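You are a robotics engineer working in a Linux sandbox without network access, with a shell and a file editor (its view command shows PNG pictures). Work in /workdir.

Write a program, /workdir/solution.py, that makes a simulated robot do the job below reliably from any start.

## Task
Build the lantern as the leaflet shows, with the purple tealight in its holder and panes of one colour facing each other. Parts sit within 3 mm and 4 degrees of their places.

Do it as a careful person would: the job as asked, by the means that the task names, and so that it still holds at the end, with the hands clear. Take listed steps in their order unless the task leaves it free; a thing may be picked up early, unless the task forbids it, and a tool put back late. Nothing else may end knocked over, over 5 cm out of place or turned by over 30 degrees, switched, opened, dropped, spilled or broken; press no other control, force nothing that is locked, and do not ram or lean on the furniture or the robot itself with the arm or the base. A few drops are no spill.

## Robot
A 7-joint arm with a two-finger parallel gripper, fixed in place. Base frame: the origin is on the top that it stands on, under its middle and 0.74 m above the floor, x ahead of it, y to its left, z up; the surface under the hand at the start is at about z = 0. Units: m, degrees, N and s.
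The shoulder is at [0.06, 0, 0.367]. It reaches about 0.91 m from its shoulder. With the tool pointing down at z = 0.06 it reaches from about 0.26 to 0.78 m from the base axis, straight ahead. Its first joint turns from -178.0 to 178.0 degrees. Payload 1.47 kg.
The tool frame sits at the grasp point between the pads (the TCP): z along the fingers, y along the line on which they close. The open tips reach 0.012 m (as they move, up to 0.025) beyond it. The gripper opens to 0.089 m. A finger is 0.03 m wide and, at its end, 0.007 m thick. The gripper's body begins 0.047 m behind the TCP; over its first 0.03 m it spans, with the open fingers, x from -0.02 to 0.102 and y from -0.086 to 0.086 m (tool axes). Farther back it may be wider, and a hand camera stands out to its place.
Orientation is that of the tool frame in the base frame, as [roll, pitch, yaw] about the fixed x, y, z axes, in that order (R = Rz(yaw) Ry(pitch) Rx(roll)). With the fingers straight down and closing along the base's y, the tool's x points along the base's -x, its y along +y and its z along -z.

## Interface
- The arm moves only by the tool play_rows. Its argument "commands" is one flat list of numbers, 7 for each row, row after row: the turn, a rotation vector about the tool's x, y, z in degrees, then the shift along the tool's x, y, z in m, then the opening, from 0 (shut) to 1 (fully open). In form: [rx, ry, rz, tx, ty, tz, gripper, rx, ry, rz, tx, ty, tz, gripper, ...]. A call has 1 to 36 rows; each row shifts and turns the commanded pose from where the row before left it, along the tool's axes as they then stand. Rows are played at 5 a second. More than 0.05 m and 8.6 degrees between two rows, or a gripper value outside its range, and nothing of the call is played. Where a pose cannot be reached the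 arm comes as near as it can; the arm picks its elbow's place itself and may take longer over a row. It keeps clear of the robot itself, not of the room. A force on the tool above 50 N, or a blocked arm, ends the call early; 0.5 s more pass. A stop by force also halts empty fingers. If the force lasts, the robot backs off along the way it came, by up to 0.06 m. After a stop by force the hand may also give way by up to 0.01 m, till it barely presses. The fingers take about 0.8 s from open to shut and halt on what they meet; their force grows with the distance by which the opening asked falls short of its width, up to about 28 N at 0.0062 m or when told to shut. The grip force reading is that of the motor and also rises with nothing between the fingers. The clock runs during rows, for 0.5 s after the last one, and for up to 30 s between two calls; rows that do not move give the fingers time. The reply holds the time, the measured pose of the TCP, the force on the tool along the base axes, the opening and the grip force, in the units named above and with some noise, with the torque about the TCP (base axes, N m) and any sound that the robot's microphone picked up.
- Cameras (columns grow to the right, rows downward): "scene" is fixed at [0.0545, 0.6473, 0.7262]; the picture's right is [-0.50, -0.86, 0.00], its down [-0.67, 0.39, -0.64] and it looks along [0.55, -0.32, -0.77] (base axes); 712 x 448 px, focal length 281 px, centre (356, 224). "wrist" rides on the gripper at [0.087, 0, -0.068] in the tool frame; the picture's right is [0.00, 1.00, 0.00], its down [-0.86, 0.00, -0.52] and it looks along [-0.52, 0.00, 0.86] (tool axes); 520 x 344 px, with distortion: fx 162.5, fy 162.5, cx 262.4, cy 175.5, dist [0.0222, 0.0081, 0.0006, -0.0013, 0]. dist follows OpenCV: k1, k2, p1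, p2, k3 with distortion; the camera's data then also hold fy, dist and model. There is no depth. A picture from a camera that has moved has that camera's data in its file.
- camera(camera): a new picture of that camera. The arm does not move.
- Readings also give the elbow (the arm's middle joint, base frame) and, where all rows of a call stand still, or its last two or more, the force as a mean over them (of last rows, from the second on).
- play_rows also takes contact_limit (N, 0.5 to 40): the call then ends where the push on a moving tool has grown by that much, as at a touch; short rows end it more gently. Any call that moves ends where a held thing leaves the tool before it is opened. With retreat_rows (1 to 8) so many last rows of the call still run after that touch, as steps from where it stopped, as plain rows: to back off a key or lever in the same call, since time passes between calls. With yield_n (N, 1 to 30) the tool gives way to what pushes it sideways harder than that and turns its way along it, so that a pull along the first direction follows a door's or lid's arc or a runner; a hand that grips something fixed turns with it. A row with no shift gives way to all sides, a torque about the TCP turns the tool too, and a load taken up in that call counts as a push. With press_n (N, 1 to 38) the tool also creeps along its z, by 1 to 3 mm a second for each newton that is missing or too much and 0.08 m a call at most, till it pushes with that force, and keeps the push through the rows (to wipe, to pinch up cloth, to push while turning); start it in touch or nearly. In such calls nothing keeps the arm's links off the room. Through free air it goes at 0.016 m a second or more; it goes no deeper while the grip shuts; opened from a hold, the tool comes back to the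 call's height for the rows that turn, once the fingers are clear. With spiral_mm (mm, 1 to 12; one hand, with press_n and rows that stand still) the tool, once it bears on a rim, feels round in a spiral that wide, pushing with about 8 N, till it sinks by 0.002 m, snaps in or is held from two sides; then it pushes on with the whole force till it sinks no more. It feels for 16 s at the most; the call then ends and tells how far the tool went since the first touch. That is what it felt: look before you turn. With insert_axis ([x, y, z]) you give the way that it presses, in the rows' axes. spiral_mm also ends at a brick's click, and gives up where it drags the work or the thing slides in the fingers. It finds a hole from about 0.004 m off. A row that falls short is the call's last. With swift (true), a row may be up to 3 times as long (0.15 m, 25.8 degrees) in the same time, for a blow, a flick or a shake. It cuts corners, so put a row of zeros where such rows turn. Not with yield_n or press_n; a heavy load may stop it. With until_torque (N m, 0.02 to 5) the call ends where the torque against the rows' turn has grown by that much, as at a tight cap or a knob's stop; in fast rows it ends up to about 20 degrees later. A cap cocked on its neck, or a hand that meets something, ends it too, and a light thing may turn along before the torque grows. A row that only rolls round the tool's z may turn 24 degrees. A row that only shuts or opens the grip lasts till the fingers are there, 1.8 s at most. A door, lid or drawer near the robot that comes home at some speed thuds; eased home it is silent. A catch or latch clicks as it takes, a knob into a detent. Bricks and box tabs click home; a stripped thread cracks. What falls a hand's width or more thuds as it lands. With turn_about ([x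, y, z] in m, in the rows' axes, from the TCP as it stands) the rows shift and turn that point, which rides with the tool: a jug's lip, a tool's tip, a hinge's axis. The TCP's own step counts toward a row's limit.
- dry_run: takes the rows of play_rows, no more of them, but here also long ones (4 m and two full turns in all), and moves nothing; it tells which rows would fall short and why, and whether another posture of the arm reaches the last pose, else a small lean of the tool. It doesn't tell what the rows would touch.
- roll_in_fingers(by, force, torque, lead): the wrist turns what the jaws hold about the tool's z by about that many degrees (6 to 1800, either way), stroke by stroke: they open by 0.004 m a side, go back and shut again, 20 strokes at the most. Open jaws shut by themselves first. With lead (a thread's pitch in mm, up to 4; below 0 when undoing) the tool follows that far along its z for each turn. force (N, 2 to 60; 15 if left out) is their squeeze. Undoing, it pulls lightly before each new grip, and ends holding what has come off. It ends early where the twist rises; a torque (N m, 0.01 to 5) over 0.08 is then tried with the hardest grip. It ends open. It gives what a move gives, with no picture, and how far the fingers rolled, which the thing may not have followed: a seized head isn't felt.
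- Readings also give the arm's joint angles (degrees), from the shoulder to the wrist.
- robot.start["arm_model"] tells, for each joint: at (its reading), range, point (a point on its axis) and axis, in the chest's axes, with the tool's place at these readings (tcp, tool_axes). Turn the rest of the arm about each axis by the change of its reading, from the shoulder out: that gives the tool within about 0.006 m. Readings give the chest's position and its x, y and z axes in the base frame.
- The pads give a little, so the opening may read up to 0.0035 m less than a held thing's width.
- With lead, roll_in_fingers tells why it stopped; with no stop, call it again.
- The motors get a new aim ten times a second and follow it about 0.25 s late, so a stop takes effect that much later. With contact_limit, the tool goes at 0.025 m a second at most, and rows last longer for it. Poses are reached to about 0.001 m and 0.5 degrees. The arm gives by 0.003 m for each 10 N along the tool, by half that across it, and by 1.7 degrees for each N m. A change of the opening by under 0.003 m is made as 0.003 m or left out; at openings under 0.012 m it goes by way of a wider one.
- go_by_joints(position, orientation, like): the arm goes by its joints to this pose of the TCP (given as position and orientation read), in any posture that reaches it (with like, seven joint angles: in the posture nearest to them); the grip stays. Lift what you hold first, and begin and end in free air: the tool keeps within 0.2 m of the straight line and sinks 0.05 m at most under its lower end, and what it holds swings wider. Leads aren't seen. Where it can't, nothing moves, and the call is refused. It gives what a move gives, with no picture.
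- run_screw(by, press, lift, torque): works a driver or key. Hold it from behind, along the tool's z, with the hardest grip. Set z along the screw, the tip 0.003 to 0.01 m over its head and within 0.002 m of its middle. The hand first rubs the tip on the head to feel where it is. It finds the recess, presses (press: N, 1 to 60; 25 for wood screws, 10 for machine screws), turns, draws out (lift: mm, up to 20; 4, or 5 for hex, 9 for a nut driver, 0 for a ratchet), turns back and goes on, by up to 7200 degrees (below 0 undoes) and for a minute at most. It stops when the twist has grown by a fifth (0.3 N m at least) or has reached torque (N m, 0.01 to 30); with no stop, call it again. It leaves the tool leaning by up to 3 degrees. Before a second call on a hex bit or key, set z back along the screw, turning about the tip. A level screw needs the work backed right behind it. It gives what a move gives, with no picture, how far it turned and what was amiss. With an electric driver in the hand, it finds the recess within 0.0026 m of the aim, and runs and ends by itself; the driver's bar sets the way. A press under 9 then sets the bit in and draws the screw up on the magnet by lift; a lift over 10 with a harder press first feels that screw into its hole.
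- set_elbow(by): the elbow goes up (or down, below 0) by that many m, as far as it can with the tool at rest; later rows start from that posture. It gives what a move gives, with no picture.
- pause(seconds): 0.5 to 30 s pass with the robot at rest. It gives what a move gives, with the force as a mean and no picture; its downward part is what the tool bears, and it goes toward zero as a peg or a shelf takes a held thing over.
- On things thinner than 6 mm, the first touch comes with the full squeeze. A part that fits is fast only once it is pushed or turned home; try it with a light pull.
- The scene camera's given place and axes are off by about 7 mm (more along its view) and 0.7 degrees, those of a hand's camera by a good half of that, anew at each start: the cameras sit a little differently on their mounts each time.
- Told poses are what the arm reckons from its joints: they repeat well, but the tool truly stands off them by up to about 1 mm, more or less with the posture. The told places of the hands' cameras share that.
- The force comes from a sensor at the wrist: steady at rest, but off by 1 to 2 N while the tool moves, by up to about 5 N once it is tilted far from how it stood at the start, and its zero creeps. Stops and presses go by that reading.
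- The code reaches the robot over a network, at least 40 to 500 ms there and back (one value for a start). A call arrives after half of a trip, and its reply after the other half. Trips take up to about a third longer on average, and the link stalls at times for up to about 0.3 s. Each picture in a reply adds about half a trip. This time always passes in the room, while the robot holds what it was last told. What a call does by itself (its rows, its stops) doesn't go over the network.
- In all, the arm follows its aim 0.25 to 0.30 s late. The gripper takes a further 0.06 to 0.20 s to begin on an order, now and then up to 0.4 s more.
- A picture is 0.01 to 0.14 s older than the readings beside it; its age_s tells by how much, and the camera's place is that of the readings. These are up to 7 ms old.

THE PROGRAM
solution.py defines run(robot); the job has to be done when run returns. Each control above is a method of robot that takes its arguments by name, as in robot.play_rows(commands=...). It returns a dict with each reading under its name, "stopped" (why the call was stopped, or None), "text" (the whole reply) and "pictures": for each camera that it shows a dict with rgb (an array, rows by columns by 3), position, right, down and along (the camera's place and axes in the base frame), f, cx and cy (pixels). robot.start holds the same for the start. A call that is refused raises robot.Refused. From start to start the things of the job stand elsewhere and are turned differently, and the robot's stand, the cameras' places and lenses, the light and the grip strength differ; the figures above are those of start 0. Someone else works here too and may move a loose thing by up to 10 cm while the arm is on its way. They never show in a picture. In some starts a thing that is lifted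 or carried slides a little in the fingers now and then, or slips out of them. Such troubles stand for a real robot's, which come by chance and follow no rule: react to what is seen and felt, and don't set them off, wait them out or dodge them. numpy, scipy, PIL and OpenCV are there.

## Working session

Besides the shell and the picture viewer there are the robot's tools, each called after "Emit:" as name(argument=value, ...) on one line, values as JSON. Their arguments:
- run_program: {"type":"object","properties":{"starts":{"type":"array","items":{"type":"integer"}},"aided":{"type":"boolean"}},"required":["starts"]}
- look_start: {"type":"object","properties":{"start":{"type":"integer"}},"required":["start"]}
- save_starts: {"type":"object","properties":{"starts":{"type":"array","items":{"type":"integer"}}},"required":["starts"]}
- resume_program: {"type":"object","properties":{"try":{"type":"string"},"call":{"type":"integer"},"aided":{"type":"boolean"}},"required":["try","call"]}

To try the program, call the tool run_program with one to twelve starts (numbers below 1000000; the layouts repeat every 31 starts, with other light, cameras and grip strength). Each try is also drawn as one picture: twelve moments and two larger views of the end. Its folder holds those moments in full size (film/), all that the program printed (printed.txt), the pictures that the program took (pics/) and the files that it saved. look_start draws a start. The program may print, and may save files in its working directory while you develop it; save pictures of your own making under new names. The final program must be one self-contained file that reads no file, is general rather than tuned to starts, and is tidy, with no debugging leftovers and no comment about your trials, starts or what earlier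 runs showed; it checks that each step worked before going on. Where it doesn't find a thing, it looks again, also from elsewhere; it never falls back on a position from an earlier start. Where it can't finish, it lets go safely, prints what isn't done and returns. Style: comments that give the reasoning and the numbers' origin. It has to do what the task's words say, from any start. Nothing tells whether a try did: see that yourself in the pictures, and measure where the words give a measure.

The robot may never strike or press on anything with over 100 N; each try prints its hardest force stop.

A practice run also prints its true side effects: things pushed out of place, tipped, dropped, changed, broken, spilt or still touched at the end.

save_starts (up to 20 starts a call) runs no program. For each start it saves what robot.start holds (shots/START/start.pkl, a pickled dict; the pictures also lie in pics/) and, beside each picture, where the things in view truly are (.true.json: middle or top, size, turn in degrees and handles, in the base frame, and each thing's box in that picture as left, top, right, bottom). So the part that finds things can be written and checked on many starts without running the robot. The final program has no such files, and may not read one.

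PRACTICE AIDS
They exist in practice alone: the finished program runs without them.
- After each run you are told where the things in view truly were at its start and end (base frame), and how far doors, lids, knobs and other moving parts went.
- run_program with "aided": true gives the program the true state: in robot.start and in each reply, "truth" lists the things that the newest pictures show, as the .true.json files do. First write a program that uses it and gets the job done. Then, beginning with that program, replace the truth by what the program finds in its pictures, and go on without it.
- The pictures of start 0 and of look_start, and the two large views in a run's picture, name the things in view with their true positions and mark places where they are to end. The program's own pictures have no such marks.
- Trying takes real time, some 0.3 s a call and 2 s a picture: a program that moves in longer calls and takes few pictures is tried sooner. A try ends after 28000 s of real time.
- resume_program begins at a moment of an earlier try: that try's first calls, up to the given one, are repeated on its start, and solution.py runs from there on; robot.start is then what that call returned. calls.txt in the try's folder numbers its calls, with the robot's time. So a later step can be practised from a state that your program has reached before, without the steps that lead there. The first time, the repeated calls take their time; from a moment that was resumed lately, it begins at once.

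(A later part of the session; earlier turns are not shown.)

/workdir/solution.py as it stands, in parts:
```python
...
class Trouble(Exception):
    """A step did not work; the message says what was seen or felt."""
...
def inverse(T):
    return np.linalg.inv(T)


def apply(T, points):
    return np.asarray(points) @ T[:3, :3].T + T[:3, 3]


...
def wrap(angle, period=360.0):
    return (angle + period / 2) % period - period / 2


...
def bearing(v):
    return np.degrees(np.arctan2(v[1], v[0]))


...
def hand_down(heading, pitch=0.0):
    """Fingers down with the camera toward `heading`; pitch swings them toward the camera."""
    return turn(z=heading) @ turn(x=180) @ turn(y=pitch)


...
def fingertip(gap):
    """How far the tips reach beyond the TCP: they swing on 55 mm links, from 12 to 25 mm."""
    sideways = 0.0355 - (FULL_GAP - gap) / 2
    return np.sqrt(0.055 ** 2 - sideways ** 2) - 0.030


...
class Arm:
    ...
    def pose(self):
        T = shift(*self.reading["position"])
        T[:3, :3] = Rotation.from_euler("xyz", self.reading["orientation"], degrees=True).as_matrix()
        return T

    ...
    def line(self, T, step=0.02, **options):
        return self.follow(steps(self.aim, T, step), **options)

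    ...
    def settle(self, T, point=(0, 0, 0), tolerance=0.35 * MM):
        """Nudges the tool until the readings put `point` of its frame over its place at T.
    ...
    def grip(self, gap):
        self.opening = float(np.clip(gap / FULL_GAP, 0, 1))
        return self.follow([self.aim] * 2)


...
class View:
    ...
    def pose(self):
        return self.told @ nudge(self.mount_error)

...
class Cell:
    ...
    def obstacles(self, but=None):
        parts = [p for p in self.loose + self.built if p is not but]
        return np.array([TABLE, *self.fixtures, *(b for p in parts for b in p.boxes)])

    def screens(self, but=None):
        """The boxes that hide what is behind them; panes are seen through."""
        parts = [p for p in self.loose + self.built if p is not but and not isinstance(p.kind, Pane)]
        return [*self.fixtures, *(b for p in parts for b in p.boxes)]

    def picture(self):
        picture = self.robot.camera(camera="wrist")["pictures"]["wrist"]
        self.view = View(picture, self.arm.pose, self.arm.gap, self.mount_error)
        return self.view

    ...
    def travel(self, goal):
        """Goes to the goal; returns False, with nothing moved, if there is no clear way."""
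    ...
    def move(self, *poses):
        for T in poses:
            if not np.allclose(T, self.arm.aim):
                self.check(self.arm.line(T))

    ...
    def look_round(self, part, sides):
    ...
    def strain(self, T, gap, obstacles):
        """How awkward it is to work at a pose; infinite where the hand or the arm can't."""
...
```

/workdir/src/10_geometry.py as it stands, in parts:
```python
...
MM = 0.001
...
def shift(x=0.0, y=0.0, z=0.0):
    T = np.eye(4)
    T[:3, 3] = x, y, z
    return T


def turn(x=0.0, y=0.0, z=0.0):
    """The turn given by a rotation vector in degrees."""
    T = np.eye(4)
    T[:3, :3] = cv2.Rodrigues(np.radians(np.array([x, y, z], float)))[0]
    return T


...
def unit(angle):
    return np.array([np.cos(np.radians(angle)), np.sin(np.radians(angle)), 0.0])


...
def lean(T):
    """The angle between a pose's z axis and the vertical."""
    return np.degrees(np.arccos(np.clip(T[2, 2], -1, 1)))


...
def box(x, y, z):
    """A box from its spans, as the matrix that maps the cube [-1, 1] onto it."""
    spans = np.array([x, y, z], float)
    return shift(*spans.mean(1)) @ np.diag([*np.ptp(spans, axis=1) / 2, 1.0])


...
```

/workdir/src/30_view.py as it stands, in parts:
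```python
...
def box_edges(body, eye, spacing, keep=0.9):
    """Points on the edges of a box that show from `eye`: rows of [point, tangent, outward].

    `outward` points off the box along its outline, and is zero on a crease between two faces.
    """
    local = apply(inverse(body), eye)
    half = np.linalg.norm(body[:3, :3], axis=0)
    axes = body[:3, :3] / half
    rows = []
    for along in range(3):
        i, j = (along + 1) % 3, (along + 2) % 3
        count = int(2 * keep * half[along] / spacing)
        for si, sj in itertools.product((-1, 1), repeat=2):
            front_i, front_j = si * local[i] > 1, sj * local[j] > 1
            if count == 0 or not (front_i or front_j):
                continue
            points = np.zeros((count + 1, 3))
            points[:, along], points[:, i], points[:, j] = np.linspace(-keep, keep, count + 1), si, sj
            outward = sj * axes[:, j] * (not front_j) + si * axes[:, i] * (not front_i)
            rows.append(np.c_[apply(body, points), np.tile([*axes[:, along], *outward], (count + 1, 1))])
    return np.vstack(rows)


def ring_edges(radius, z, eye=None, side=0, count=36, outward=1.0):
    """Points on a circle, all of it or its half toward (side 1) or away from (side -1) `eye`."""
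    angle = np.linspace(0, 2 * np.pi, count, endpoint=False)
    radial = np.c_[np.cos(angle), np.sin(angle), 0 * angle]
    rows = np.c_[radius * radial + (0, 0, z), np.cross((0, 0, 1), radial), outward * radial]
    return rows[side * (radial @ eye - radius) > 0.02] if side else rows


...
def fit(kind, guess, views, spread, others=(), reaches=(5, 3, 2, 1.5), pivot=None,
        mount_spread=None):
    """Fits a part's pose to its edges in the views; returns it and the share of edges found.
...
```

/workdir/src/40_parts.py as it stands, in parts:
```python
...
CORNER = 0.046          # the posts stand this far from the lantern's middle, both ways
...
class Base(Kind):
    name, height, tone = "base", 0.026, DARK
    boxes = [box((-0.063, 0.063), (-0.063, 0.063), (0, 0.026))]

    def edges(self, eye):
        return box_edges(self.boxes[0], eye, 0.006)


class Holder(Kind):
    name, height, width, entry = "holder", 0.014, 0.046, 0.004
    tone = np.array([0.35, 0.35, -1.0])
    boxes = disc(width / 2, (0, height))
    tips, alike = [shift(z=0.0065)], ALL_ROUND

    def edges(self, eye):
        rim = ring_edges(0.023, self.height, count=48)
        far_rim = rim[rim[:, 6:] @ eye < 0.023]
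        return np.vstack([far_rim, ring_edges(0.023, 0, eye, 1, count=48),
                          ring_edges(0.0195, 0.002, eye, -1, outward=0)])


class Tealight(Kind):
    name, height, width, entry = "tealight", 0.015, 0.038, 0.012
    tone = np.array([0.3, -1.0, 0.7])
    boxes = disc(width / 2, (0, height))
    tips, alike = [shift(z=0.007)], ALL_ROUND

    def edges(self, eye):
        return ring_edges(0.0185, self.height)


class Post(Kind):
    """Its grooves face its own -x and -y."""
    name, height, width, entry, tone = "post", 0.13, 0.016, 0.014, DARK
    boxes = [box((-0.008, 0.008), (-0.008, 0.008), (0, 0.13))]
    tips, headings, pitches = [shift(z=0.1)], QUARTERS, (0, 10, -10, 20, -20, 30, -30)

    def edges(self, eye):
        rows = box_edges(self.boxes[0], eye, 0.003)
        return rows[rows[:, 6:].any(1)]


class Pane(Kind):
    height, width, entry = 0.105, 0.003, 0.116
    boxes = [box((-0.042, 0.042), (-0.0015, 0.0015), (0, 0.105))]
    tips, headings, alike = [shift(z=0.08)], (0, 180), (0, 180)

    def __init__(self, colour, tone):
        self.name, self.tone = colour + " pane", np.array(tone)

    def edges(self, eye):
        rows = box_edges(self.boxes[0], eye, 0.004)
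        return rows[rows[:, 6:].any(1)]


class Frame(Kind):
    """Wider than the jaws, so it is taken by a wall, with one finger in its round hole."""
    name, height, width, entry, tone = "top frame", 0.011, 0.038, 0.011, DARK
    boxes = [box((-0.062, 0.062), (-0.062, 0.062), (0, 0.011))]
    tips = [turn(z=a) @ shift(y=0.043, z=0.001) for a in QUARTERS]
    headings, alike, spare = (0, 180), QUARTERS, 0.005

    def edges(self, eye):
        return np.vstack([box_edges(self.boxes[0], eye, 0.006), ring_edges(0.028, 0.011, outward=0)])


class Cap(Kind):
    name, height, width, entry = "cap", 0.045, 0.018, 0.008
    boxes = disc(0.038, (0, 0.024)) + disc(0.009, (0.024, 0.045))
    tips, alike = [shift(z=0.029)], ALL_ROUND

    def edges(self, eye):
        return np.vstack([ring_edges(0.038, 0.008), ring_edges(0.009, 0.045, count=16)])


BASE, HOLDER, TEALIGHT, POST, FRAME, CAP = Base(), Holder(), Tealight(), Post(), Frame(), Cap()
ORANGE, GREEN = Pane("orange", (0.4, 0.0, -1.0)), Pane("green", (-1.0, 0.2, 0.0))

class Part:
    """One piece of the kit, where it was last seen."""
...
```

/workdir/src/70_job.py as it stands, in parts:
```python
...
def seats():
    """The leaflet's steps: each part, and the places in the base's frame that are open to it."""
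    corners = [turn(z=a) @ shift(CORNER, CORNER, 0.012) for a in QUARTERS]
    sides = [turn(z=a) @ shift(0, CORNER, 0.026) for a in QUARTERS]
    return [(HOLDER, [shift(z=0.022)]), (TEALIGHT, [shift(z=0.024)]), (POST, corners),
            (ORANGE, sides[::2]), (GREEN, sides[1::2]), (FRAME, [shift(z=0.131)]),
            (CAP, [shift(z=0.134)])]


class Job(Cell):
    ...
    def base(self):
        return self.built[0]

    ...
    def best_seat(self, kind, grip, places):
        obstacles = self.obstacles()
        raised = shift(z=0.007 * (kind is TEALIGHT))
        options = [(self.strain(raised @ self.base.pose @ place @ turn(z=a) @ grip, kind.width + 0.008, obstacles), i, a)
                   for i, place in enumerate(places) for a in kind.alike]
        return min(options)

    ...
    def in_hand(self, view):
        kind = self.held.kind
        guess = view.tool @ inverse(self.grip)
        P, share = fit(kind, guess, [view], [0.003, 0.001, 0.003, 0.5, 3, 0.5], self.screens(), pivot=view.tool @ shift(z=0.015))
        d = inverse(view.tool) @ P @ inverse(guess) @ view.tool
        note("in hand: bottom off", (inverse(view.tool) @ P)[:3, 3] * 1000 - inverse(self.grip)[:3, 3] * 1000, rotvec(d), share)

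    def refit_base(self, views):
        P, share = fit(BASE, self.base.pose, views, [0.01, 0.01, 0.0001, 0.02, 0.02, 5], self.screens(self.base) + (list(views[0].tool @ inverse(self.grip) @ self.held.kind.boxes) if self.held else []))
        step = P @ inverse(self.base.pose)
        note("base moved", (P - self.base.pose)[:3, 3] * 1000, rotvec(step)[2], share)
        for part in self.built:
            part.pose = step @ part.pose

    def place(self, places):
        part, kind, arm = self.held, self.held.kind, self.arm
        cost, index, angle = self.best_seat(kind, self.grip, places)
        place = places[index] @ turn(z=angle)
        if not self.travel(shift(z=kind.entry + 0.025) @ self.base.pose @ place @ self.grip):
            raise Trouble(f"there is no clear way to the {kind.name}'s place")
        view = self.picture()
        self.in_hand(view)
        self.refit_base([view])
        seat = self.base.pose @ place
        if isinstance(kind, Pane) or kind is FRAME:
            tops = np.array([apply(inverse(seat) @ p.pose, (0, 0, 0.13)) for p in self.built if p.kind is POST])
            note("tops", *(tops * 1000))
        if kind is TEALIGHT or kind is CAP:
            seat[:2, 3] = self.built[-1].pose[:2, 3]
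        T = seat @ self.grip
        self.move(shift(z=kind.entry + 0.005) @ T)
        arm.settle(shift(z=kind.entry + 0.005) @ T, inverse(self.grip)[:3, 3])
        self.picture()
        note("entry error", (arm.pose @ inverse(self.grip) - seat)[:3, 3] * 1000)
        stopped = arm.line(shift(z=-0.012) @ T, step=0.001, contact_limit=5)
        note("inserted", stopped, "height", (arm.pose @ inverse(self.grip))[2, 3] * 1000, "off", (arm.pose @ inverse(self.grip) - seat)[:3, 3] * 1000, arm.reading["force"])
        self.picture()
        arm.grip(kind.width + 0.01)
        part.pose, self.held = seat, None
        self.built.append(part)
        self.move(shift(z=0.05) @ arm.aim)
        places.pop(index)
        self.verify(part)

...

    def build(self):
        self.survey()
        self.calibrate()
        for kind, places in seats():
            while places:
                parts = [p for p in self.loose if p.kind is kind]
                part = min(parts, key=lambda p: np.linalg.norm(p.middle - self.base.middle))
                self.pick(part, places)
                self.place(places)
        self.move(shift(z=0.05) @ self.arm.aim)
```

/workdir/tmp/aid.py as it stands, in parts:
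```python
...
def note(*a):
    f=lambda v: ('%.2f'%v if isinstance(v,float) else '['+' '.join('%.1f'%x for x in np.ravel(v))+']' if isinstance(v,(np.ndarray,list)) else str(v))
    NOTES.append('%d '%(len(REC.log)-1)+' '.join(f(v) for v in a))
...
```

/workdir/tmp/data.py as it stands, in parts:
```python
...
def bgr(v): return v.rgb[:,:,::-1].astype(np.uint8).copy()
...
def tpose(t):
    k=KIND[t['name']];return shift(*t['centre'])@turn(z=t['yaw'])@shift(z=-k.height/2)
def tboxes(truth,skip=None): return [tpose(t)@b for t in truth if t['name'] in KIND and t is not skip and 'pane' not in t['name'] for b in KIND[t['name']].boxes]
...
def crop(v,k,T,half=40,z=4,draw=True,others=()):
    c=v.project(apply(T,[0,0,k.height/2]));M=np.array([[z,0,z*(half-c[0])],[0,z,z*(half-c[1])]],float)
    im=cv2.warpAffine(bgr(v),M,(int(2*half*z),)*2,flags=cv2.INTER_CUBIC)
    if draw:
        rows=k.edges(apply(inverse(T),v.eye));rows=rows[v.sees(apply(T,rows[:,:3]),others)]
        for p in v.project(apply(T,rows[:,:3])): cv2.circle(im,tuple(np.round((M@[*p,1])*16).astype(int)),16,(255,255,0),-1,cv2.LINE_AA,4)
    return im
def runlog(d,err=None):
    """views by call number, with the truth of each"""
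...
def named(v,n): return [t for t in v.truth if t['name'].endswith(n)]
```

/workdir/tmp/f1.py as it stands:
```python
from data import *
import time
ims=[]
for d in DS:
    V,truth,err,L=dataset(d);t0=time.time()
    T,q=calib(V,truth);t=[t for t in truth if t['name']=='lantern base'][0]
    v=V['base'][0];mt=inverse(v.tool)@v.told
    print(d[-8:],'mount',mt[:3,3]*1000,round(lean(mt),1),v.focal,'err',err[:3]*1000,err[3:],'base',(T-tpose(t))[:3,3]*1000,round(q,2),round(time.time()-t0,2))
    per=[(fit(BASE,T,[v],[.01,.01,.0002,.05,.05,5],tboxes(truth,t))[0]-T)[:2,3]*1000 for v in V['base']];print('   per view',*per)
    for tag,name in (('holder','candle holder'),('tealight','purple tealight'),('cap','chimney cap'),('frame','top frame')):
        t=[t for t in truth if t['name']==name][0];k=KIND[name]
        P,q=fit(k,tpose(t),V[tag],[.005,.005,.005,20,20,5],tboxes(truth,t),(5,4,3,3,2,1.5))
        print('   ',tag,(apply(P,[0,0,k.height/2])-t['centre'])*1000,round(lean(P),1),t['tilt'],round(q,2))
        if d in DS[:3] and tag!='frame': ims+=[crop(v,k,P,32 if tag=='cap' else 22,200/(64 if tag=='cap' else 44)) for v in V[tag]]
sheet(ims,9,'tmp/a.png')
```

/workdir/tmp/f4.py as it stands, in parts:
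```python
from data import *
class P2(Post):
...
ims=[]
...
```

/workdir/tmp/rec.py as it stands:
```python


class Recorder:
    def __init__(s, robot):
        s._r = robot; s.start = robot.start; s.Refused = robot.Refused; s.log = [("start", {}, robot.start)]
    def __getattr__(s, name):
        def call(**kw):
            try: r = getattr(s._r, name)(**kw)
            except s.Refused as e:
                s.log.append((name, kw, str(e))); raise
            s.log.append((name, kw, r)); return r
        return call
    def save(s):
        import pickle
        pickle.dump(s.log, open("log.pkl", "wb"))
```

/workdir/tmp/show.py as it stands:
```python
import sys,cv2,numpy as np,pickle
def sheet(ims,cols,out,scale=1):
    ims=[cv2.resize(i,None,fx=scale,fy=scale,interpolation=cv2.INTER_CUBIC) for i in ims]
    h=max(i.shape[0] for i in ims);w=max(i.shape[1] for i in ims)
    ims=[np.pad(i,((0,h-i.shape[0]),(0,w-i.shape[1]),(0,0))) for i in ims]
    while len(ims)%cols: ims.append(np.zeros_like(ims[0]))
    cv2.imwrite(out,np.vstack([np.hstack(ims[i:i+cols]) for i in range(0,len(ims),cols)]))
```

```bash
cd /workdir && python - <<'EOF'
s=open('src/40_parts.py').read()
s=s.replace('''    boxes = [box((-0.063, 0.063), (-0.063, 0.063), (0, 0.026))]''','''    boxes = [box((-0.063, 0.063), (-0.063, 0.063), (0.004, 0.026))]     # it stands on 4 mm feet''')
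s=s.replace("ring_edges(0.0195, 0.002, eye, -1, outward=0)","ring_edges(0.0195, 0.006, eye, -1, outward=0)")
s=s.replace('"tealight", 0.015, 0.038, 0.012','"tealight", 0.015, 0.038, 0.008').replace("[shift(z=0.007)], ALL","[shift(z=0.009)], ALL")
s=s.replace('"post", 0.13, 0.016, 0.014','"post", 0.13, 0.016, 0.016').replace("0.105, 0.003, 0.116","0.105, 0.003, 0.114")
s=s.replace('"cap", 0.045, 0.018, 0.008','"cap", 0.045, 0.02, 0.007').replace('"top frame", 0.011, 0.038, 0.011','"top frame", 0.011, 0.038, 0.009')
open('src/40_parts.py','w').write(s)
s=open('src/30_view.py').read()
s=s.replace('''        count = int(2 * keep * half[along] / spacing)
''','''        count = max(2, int(2 * keep * half[along] / spacing))
        spots = np.linspace(-1, 1, count + 1) * min(keep, 1 - MM / half[along])
''').replace("if count == 0 or not (front_i or front_j):","if not (front_i or front_j):").replace("np.linspace(-keep, keep, count + 1), si, sj","spots, si, sj")
open('src/30_view.py','w').write(s)
EOF
python tmp/f1.py | grep -v 'tealight\|per view' | cut -c1-170; python tmp/f4.py | grep post | head -4
cat > tmp/g3.py <<'EOF'
from data import *
V,err,L=runlog('runs/011_start15')
t=named(V[20],'base')[0];T=tpose(t)
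P,q=fit(BASE,T,[V[i] for i in V if 10<i<=20],[0.01,0.01,0.0002,0.05,0.05,5],[],(10,6,4,3,2,1.5,1.5),None,[.003,.003,.007,.4,.4,.4]);print(err[:3]*1000,err[3:],q)
ims=[]
t=named(V[23],'holder')[0];vs=[V[i] for i in (23,26,29)];oth=tboxes(vs[0].truth,t);oth=tboxes([u for u in vs[0].truth if 'holder' not in u['name']])
for a in (None,0,120,240):
    g=tpose(t) if a is None else tpose(t)@shift(z=.007)@turn(*18*unit(a))@shift(z=-.007)
    P,q=fit(HOLDER,g,vs,[.005]*3+[20,20,1],oth,(5,4,3,2,1.5));print((P-tpose(t))[:3,3]*1000,lean(P),q)
ims+=[crop(v,HOLDER,P,30,5) for v in vs+[V[35]]]
ims+=[crop(V[i],HOLDER,tpose(named(V[i],'holder')[0]),30,5) for i in (59,62)]
sheet(ims,6,'tmp/a.png')
ims=[bgr(V[i])[100:344,110:410] for i in (342,345,348,351,354,357)]
sheet(ims,3,'tmp/b.png',2)
EOF
python tmp/g3.py; python -c "
import cv2,numpy as np
a=cv2.imread('/workdir/tmp/a.png');b=cv2.imread('/workdir/tmp/b.png');cv2.imwrite('/workdir/tmp/a.png',np.vstack([a,b]))"
```

```text
8_start0 mount [ 86.85  -0.23 -67.2 ] 31.2 [162.5 162.5] err [-0.27  0.24  8.34] [-0.31  0.    0.01] base [-0.36  0.52  0.  ] 0.93 0.13
    holder [0.07 0.51 1.9 ] 16.7 14 0.83
    cap [-1.06  0.01  1.38] 1.6 0 0.89
    frame [0.38 0.19 0.31] 0.6 0 0.79
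8_start2 mount [ 86.83  -0.38 -66.95] 31.2 [162.5 162.5] err [0.38 1.25 3.17] [-0.43 -0.01  0.  ] base [-0.1  -0.13 -0.  ] 0.97 0.11
    holder [-0.05  1.06  1.84] 7.9 0 0.83
    cap [0.51 0.25 1.77] 15.2 15 0.83
    frame [-0.16  0.04 -0.02] 0.8 0 0.88
9_start4 mount [ 86.7   -0.02 -67.15] 31.2 [162.5 162.5] err [-0.73 -0.35 10.7 ] [-0.01  0.02  0.03] base [-0.13 -0.01  0.01] 0.92 0.12
    holder [-0.59 -0.36  1.34] 24.5 22 0.85
    cap [-0.14  0.39  0.58] 1.5 0 0.85
    frame [ 0.08 -0.27  0.23] 0.8 0 0.9
9_start5 mount [ 86.5   -0.28 -67.07] 31.2 [162.5 162.5] err [ 0.88 -2.31  6.47] [-0.14  0.35  0.24] base [-0.4   0.13  0.01] 0.95 0.11
    holder [0.12 0.74 0.92] 4.7 0 0.84
    cap [-0.22  0.22  0.59] 0.6 0 0.86
    frame [ 0.59  0.93 -0.26] 0.3 0 0.78
9_start9 mount [ 86.65  -0.07 -67.4 ] 31.2 [162.5 162.5] err [-0.15  0.63 -8.96] [-0.08 -0.21 -0.12] base [-0.11  0.1  -0.01] 0.92 0.14
    holder [-0.19 -0.38  0.93] 21.0 21 0.89
    cap [-0.69 -0.32  0.73] 1.5 0 0.85
    frame [-0.16  0.57 -0.1 ] 0.6 0 0.79
_start10 mount [ 86.7    0.07 -67.65] 31.1 [162.5 162.5] err [3.49 0.79 4.88] [-0.21  0.29  0.08] base [-0.64 -0.08  0.  ] 0.95 0.12
    holder [-0.78 -0.11  1.63] 17.3 15 0.86
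    cap [-0.85  0.47  0.47] 1.4 0 0.85
    frame [-0.16  0.54 -0.08] 0.7 0 0.8
_start12 mount [ 86.86  -0.37 -66.95] 31.1 [162.5 162.5] err [-1.12 -1.66 -2.03] [-0.17  0.21  0.16] base [-0.43  0.3   0.  ] 0.97 0.17
    holder [-0.42  0.8   1.55] 7.4 0 0.84
    cap [-0.97  0.34  0.52] 1.7 0 0.89
    frame [-0.1  -0.31 -0.24] 0.5 0 0.85
_start15 mount [ 86.62  -0.47 -67.3 ] 31.1 [162.5 162.5] err [1.57 2.31 1.48] [-0.53  0.21  0.07] base [-0.35  0.34 -0.  ] 0.9 0.16
    holder [ 0.33 -0.35  0.17] 9.4 0 0.74
    cap [-1.43 -0.22  0.03] 2.1 0 0.81
    frame [-0.02 -0.23 -0.29] 0.6 0 0.77
_start0 post   [ 0.4   0.38 -1.51] [ 0.23 -0.18 -0.29] 0.83  [-0.04 -0.19 -1.63] [ 0.04  0.   -0.85] 0.90
_start2 post   [ 0.32  0.03 -1.48] [ 0.15 -0.1  -0.39] 0.90  [ 0.04  0.27 -1.04] [ 0.13  0.03 -0.67] 0.92
_start4 post   [-0.05 -0.09 -1.31] [ 0.08 -0.   -0.24] 0.89  [ 0.16 -0.14 -1.  ] [-0.02 -0.12 -0.11] 0.94
_start5 post   [ 0.93  0.03 -0.95] [ 0.04 -0.18 -0.31] 0.86  [ 0.28  0.12 -0.81] [ 0.08 -0.09 -0.26] 0.96
[1.57 3.09 1.9 ] [-0.34  0.23  0.03] 0.8809523809523809
[-0.62 -0.66  1.05] 2.858652540066401 0.7634408602150538
[-0.68 -0.54  1.1 ] 2.191109526118023 0.7819148936170213
[-0.61 -0.68  1.1 ] 2.606758598121142 0.7553191489361702
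[-0.63 -0.65  1.08] 3.173454169051219 0.7700534759358288
```

View /workdir/tmp/a.png

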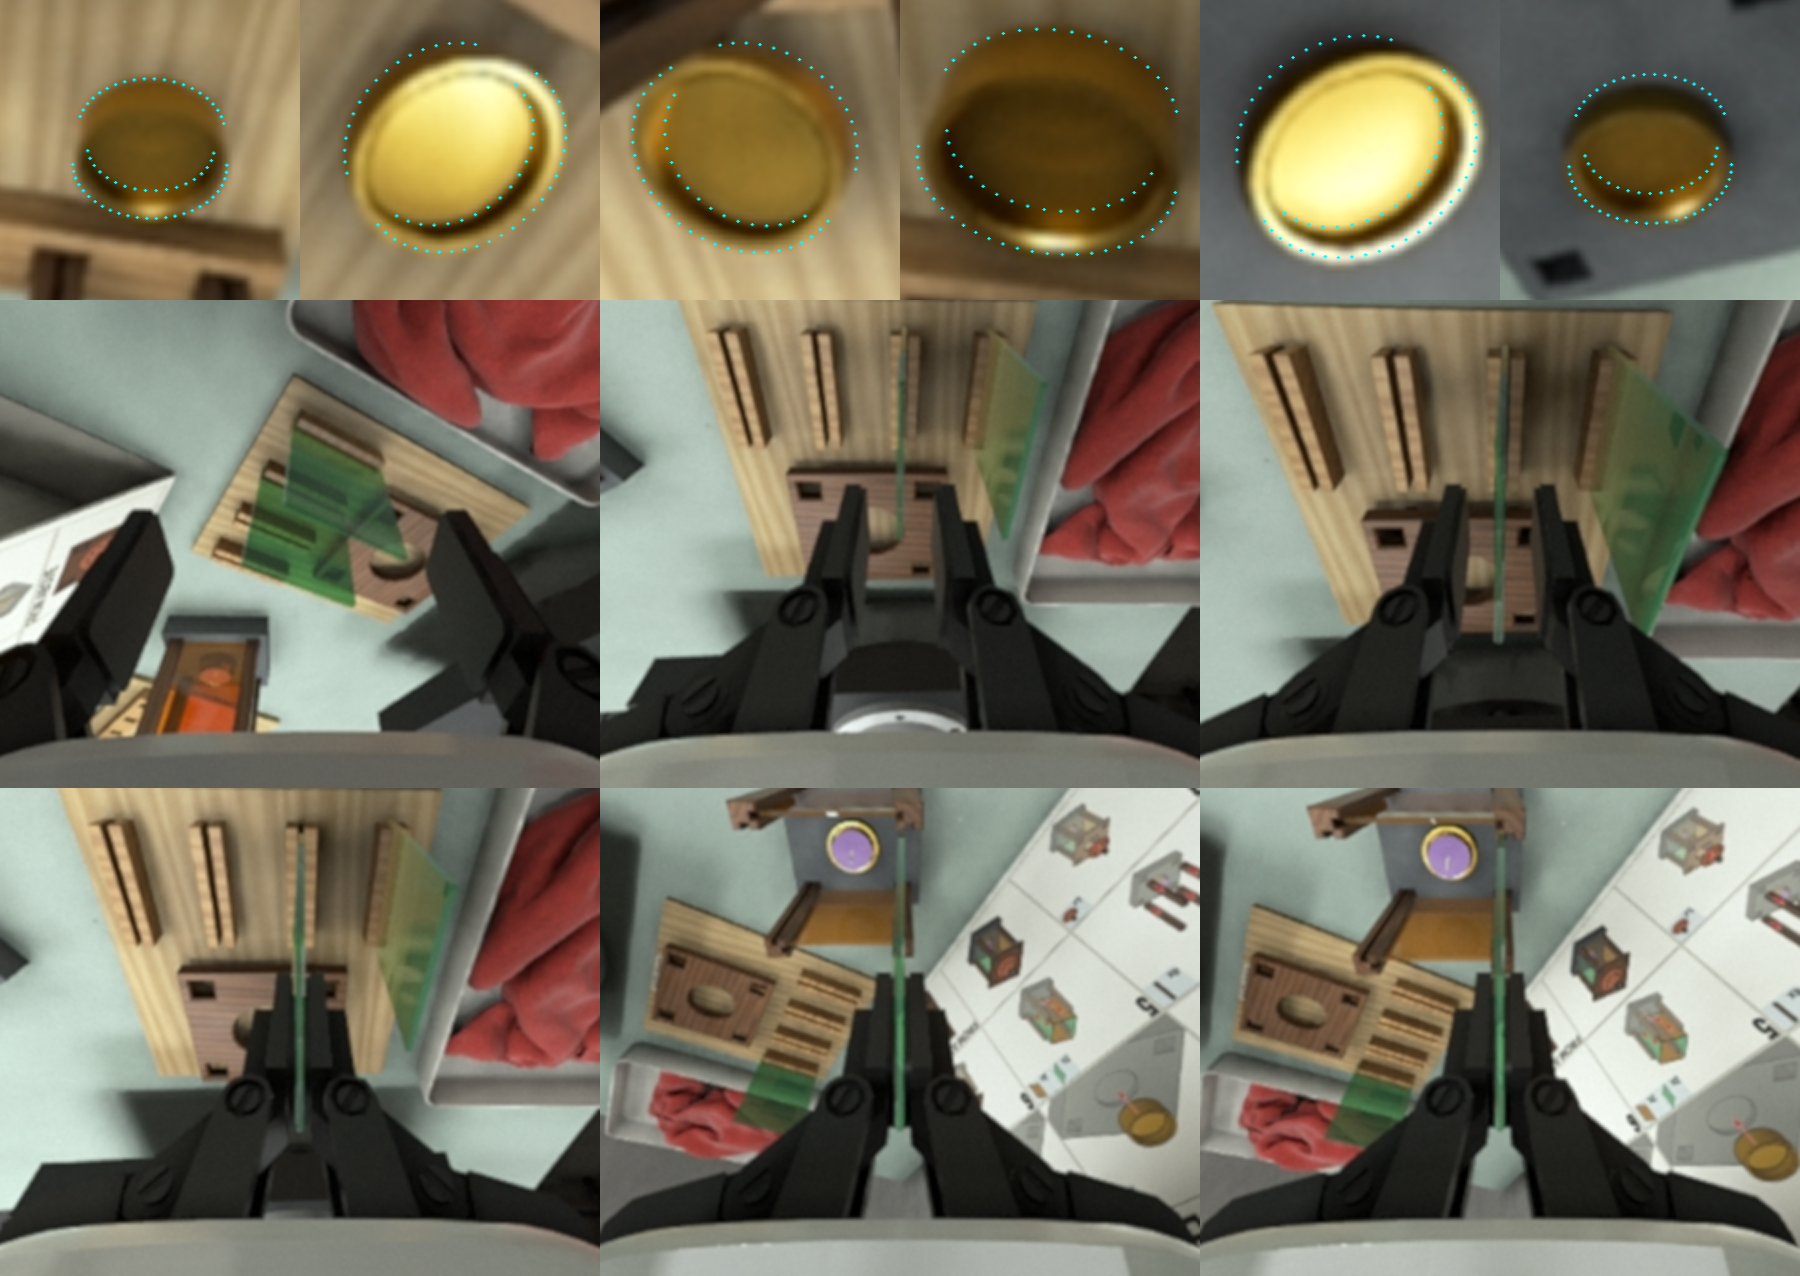

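```bash
cd /workdir && cat > tmp/g4.py <<'EOF'
from data import *
V,err,L=runlog('runs/011_start15')
for i in (314,318,323,330,397,399,404,409,437,443,445):
    print(i,[(t['centre'],t['tilt']) for t in V[i].truth if t['name'][-4:] in('post','pane','rame') and np.hypot(t['centre'][0]-.326,t['centre'][1]-.289)<0.08 and t['centre'][1]>0.24])
for i in range(316,328):
    n,kw,r=L[i]
    if n!='camera': print(i,n,len(kw.get('commands',[]))//7,r['t'],r['position'],r['orientation'],r['force'],r['wrist_torque'],r['finger_gap'])
import collections
c=collections.Counter();t=0
for n,kw,r in L[1:]:
    if 't' in r: c[n]+=r['t']-t;t=r['t']
print(c,collections.Counter(l[0] for l in L))
print(L[322][2]['text'])
EOF
python tmp/g4.py
```

```text
314 [([0.264, 0.31, 0.075], 0), ([0.348, 0.248, 0.079], 0), ([0.346, 0.351, 0.075], 0), ([0.305, 0.33, 0.22], 0), ([0.388, 0.269, 0.075], 0)]
318 [([0.264, 0.31, 0.075], 0), ([0.348, 0.248, 0.079], 0), ([0.346, 0.351, 0.075], 0), ([0.305, 0.331, 0.2], 0), ([0.388, 0.269, 0.075], 0)]
323 [([0.264, 0.31, 0.075], 0), ([0.348, 0.248, 0.079], 0), ([0.348, 0.352, 0.075], 3), ([0.306, 0.331, 0.079], 0), ([0.388, 0.269, 0.075], 0)]
330 [([0.264, 0.31, 0.075], 0), ([0.348, 0.248, 0.079], 0), ([0.348, 0.352, 0.075], 2), ([0.306, 0.331, 0.079], 0), ([0.388, 0.269, 0.075], 0)]
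397 [([0.263, 0.312, 0.075], 3), ([0.348, 0.246, 0.079], 3), ([0.347, 0.354, 0.075], 3), ([0.304, 0.333, 0.079], 3), ([0.389, 0.267, 0.075], 3), ([0.284, 0.268, 0.217], 1)]
399 [([0.263, 0.312, 0.075], 3), ([0.348, 0.246, 0.079], 3), ([0.347, 0.354, 0.075], 3), ([0.304, 0.333, 0.079], 3), ([0.389, 0.267, 0.075], 3), ([0.284, 0.269, 0.198], 1)]
404 [([0.264, 0.31, 0.075], 0), ([0.347, 0.248, 0.079], 0), ([0.347, 0.352, 0.075], 1), ([0.306, 0.331, 0.079], 0), ([0.388, 0.269, 0.075], 0), ([0.284, 0.269, 0.079], 0)]
409 [([0.264, 0.31, 0.075], 0), ([0.347, 0.248, 0.079], 0), ([0.347, 0.352, 0.075], 1), ([0.306, 0.331, 0.079], 0), ([0.388, 0.269, 0.075], 0), ([0.284, 0.269, 0.079], 0)]
437 [([0.264, 0.31, 0.075], 0), ([0.347, 0.248, 0.079], 0), ([0.347, 0.352, 0.075], 1), ([0.306, 0.331, 0.079], 0), ([0.388, 0.269, 0.075], 0), ([0.284, 0.269, 0.079], 0), ([0.326, 0.288, 0.173], 0)]
443 [([0.264, 0.31, 0.075], 0), ([0.347, 0.248, 0.079], 0), ([0.347, 0.352, 0.075], 1), ([0.306, 0.331, 0.079], 0), ([0.388, 0.269, 0.075], 0), ([0.284, 0.269, 0.079], 0), ([0.326, 0.29, 0.152], 0)]
445 [([0.264, 0.31, 0.075], 0), ([0.347, 0.248, 0.079], 0), ([0.347, 0.351, 0.075], 1), ([0.306, 0.331, 0.079], 0), ([0.388, 0.269, 0.075], 0), ([0.284, 0.269, 0.079], 0), ([0.327, 0.29, 0.137], 1)]
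316 play_rows 1 481.6 [0.3053, 0.3315, 0.2518] [179.9, 0.1, 26.8] [-0.1, -0.3, -0.3] [0.05, -0.02, 0.0] 0.0029
317 play_rows 1 482.5 [0.3053, 0.3313, 0.2517] [179.9, 0.1, 26.8] [-0.3, -0.6, -0.3] [0.08, -0.04, 0.01] 0.0029
319 play_rows 36 490.8 [0.3054, 0.3307, 0.2154] [179.9, 0.1, 26.8] [-0.1, -0.1, -0.5] [0.0, -0.03, 0.0] 0.0029
320 play_rows 36 498.8 [0.3054, 0.3312, 0.1798] [179.9, -0.4, 27.3] [0.0, -0.3, -0.3] [0.04, -0.01, 0.0] 0.0029
321 play_rows 36 506.8 [0.305, 0.3309, 0.1438] [179.9, -0.3, 27.3] [0.0, -0.1, 0.0] [0.02, 0.0, 0.0] 0.0029
322 play_rows 26 510.8 [0.3054, 0.3315, 0.1305] [179.9, 0.1, 27.3] [-0.6, -0.8, 0.3] [0.05, 0.01, 0.01] 0.0029
324 play_rows 2 512.7 [0.3052, 0.3313, 0.1305] [179.9, -0.5, 27.3] [0.0, -0.3, 0.4] [0.05, 0.01, 0.01] 0.0127
325 play_rows 3 514.0 [0.3053, 0.3309, 0.1807] [180.0, -0.1, 27.3] [0.3, -0.4, 0.3] [0.05, 0.05, 0.01] 0.0127
326 play_rows 2 516.0 [0.3056, 0.331, 0.1805] [180.0, -0.1, 27.3] [0.1, -0.3, 0.5] [0.05, 0.01, 0.01] 0.0884
327 play_rows 1 517.1 [0.3049, 0.3306, 0.1899] [180.0, -0.1, 27.3] [0.0, -0.3, -0.4] [0.05, 0.0, 0.01] 0.0884
Counter({'play_rows': 530.2, 'go_by_joints': 252.99999999999994}) Counter({'play_rows': 262, 'camera': 130, 'go_by_joints': 110, 'start': 1})
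t: 510.8
position: [0.3054, 0.3315, 0.1305]
orientation: [179.9, 0.1, 27.3]
force: [-0.6, -0.8, 0.3]
wrist_torque: [0.05, 0.01, 0.01]
finger_gap: 0.0029
gripper_force: 24.3
joint angles: [50.5, 11.2, 2.8, 141.0, -1.3, 28.0, 27.2]
elbow: [0.127, 0.0849, 0.6439]
joints allow a turn about the tool's z of: [180.0, -240.0]
chest position: [-0.0, -0.0, 0.3671]
chest axes: [[1.0, 0.0, 0.0], [0.0, 1.0, 0.0], [0.0, 0.0, 1.0]]
stopped in row 16: the force on the tool changed by as much as was asked; the commanded pose now lies on the row's line, as far along as the tool got
```

```bash
cd /workdir && python - <<'EOF'
s=open('src/70_job.py').read()
s=s.replace("shift(CORNER, CORNER, 0.012)","shift(CORNER, CORNER, 0.010)").replace("shift(z=0.024)","shift(z=0.028)").replace("shift(z=0.134)","shift(z=0.1355)")
s=s.replace('''        raised = shift(z=0.007 * (kind is TEALIGHT))
''','''        raised = shift(z=0.002)
''')
a=s.index("    def place(self");b=s.index("    def build(self")
s=s[:a]+'''    def mouth(self, kind, place):
        """The part's pose where it begins to enter its seat, on the parts as they now stand."""
        seat = self.base.pose @ place
        if kind in (TEALIGHT, CAP):
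            seat[:2, 3] = self.built[-1].pose[:2, 3]
        elif kind is FRAME or isinstance(kind, Pane):
            posts = [inverse(seat) @ p.pose for p in self.built if p.kind is POST]
            posts = [T for T in posts if kind is FRAME or abs(T[1, 3]) < 0.02]
            feet, tops = (np.array([apply(T, (0, 0, z)) for T in posts]) @ (1, 1j, 0) for z in (0, POST.height))
            note("tops", (tops - feet).real * 1000, (tops - feet).imag * 1000)
            middle = tops.mean()
            seat = seat @ shift(middle.real, middle.imag) @ turn(z=np.angle(np.vdot(feet, tops - middle), deg=True))
        return shift(z=kind.entry) @ seat

    def place(self, places):
        part, kind, arm = self.held, self.held.kind, self.arm
        cost, index, angle = self.best_seat(kind, self.grip, places)
        place = places[index] @ turn(z=angle)
        if not self.travel(shift(z=kind.entry + 0.025) @ self.base.pose @ place @ self.grip):
            raise Trouble(f"there is no clear way to the {kind.name}'s place")
        view = self.picture()
        self.in_hand(view)
        self.refit_base([view])
        mouth, foot = self.mouth(kind, place), inverse(self.grip)[:3, 3]
        seat = shift(z=-kind.entry) @ mouth if kind in (TEALIGHT, CAP) else self.base.pose @ place
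        for dx, dy in ((0, 0), (1, 0), (-1, 0), (0, 1), (0, -1), (2, 0), (-2, 0), (0, 2), (0, -2), (3, 0), (-3, 0)):
            aside = shift(*(dx * np.cross(arm.aim[:3, 1], (0, 0, -1)) + dy * arm.aim[:3, 1]) * MM * (1, 1, 0))
            T = aside @ mouth @ self.grip
            stopped = arm.line(shift(z=0.004) @ T, step=0.003, contact_limit=5)
            if not stopped:
                arm.settle(shift(z=0.004) @ T, foot)
                stopped = arm.line(shift(z=-0.005) @ T, step=0.001, contact_limit=4)
            depth = (mouth - arm.pose @ inverse(self.grip))[2, 3]
            note("try", dx, dy, bool(stopped), "depth", depth * 1000, arm.reading["wrist_torque"])
            if not stopped or depth > 0.0025:
                break
            self.picture()
            self.move(shift(z=0.004) @ arm.aim)
        else:
            raise Trouble(f"the {kind.name} does not go in")
        T = aside @ seat @ self.grip
        if not stopped and kind.entry > 0.012:
            stopped = arm.line(shift(z=0.004) @ T, step=0.003, contact_limit=8)
        if not stopped:
            stopped = arm.line(shift(z=-0.008) @ T, step=0.001, contact_limit=5)
        height = (arm.pose @ inverse(self.grip) - seat)[2, 3]
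        note("inserted", bool(stopped), "off", (arm.pose @ inverse(self.grip) - seat)[:3, 3] * 1000, arm.reading["force"])
        if height > 0.012:
            raise Trouble(f"the {kind.name} sticks")
        arm.grip(kind.width + 0.01)
        part.pose, self.held = seat, None
        self.built.append(part)
        self.move(shift(z=0.05) @ arm.aim)
        places.pop(index)
        if kind is not POST or not places:
            self.verify(part)

    def verify(self, part):
        views = self.look_round(part if part.kind in (HOLDER, TEALIGHT) else Part(LANTERN, self.base.pose), (-50, 50))
        self.refit_base(views)
        for p in self.built[1:]:
            if p.kind is POST and part.kind not in (FRAME, CAP):
                p.pose, share = fit(POST, p.pose, views, [0.0001, 0.0001, 0.0001, 2, 2, 1], self.screens(p), (8, 5, 3, 2, 1.5), pivot=p.pose @ shift(z=0.008))
                note("  post", (apply(inverse(self.base.pose) @ p.pose, (0, 0, 0.13))) * 1000, share)
            elif p is part:
                p.pose, share = fit(p.kind, p.pose, views, [0.002] * 3 + [2] * 3, self.screens(p), (4, 3, 2, 1.5))
                L = inverse(self.base.pose) @ p.pose
                note("  is", p.kind.name, L[:3, 3] * 1000, "top", apply(L, (0, 0, p.kind.height)) * 1000, wrap(bearing(L[:3, 0]), 90), share)

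    def straighten(self):
        for _ in range(3):
            done = True
            for post in [p for p in self.built if p.kind is POST]:
                corner = np.sign((inverse(self.base.pose) @ post.pose)[:2, 3])
                upright = self.base.pose @ shift(*corner * CORNER, 0.01)
                off = apply(inverse(upright) @ post.pose, (0, 0, 0.13))[:2]
                for axis in np.flatnonzero(np.abs(off) > 0.0015):
                    done = False
                    options = [upright @ shift(z=0.124) @ hand_down(90 - 90 * axis + a) @ shift(z=-fingertip(0.016)) for a in (0, 180)]
                    T = min(options, key=lambda T: self.strain(shift(z=0.003) @ T, 0.036, self.obstacles(post)))
                    self.arm.grip(0.036)
                    self.travel(shift(z=0.025) @ T)
                    stopped = self.arm.line(T, step=0.002, contact_limit=5)
                    self.arm.settle(T)
                    self.arm.grip(0.0165)
                    note("pinched", off * 1000, axis, stopped, self.arm.gap * 1000, self.arm.reading["force"])
                    self.arm.grip(0.03)
                    self.move(shift(z=0.03) @ T)
            if done:
                return
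            self.verify(self.built[-1])

'''+s[b:]
s=s.replace('''            while places:
''','''            if kind is FRAME:
                self.straighten()
            while places:
''')
open('src/70_job.py','w').write(s)
s=open('src/40_parts.py').read()
s=s.replace('''class Holder(Kind)''','''class Lantern(Base):
    """The room that the whole lantern takes, to aim the camera at."""
    name, height = "lantern", 0.14
    boxes = [box((-0.063, 0.063), (-0.063, 0.063), (0, 0.14))]


class Holder(Kind)''').replace('ORANGE, GREEN =','LANTERN = Lantern()\nORANGE, GREEN =')
open('src/40_parts.py','w').write(s)
EOF
cat src/*.py tmp/rec.py tmp/aid.py > solution.py
```

```text
(no output)
```

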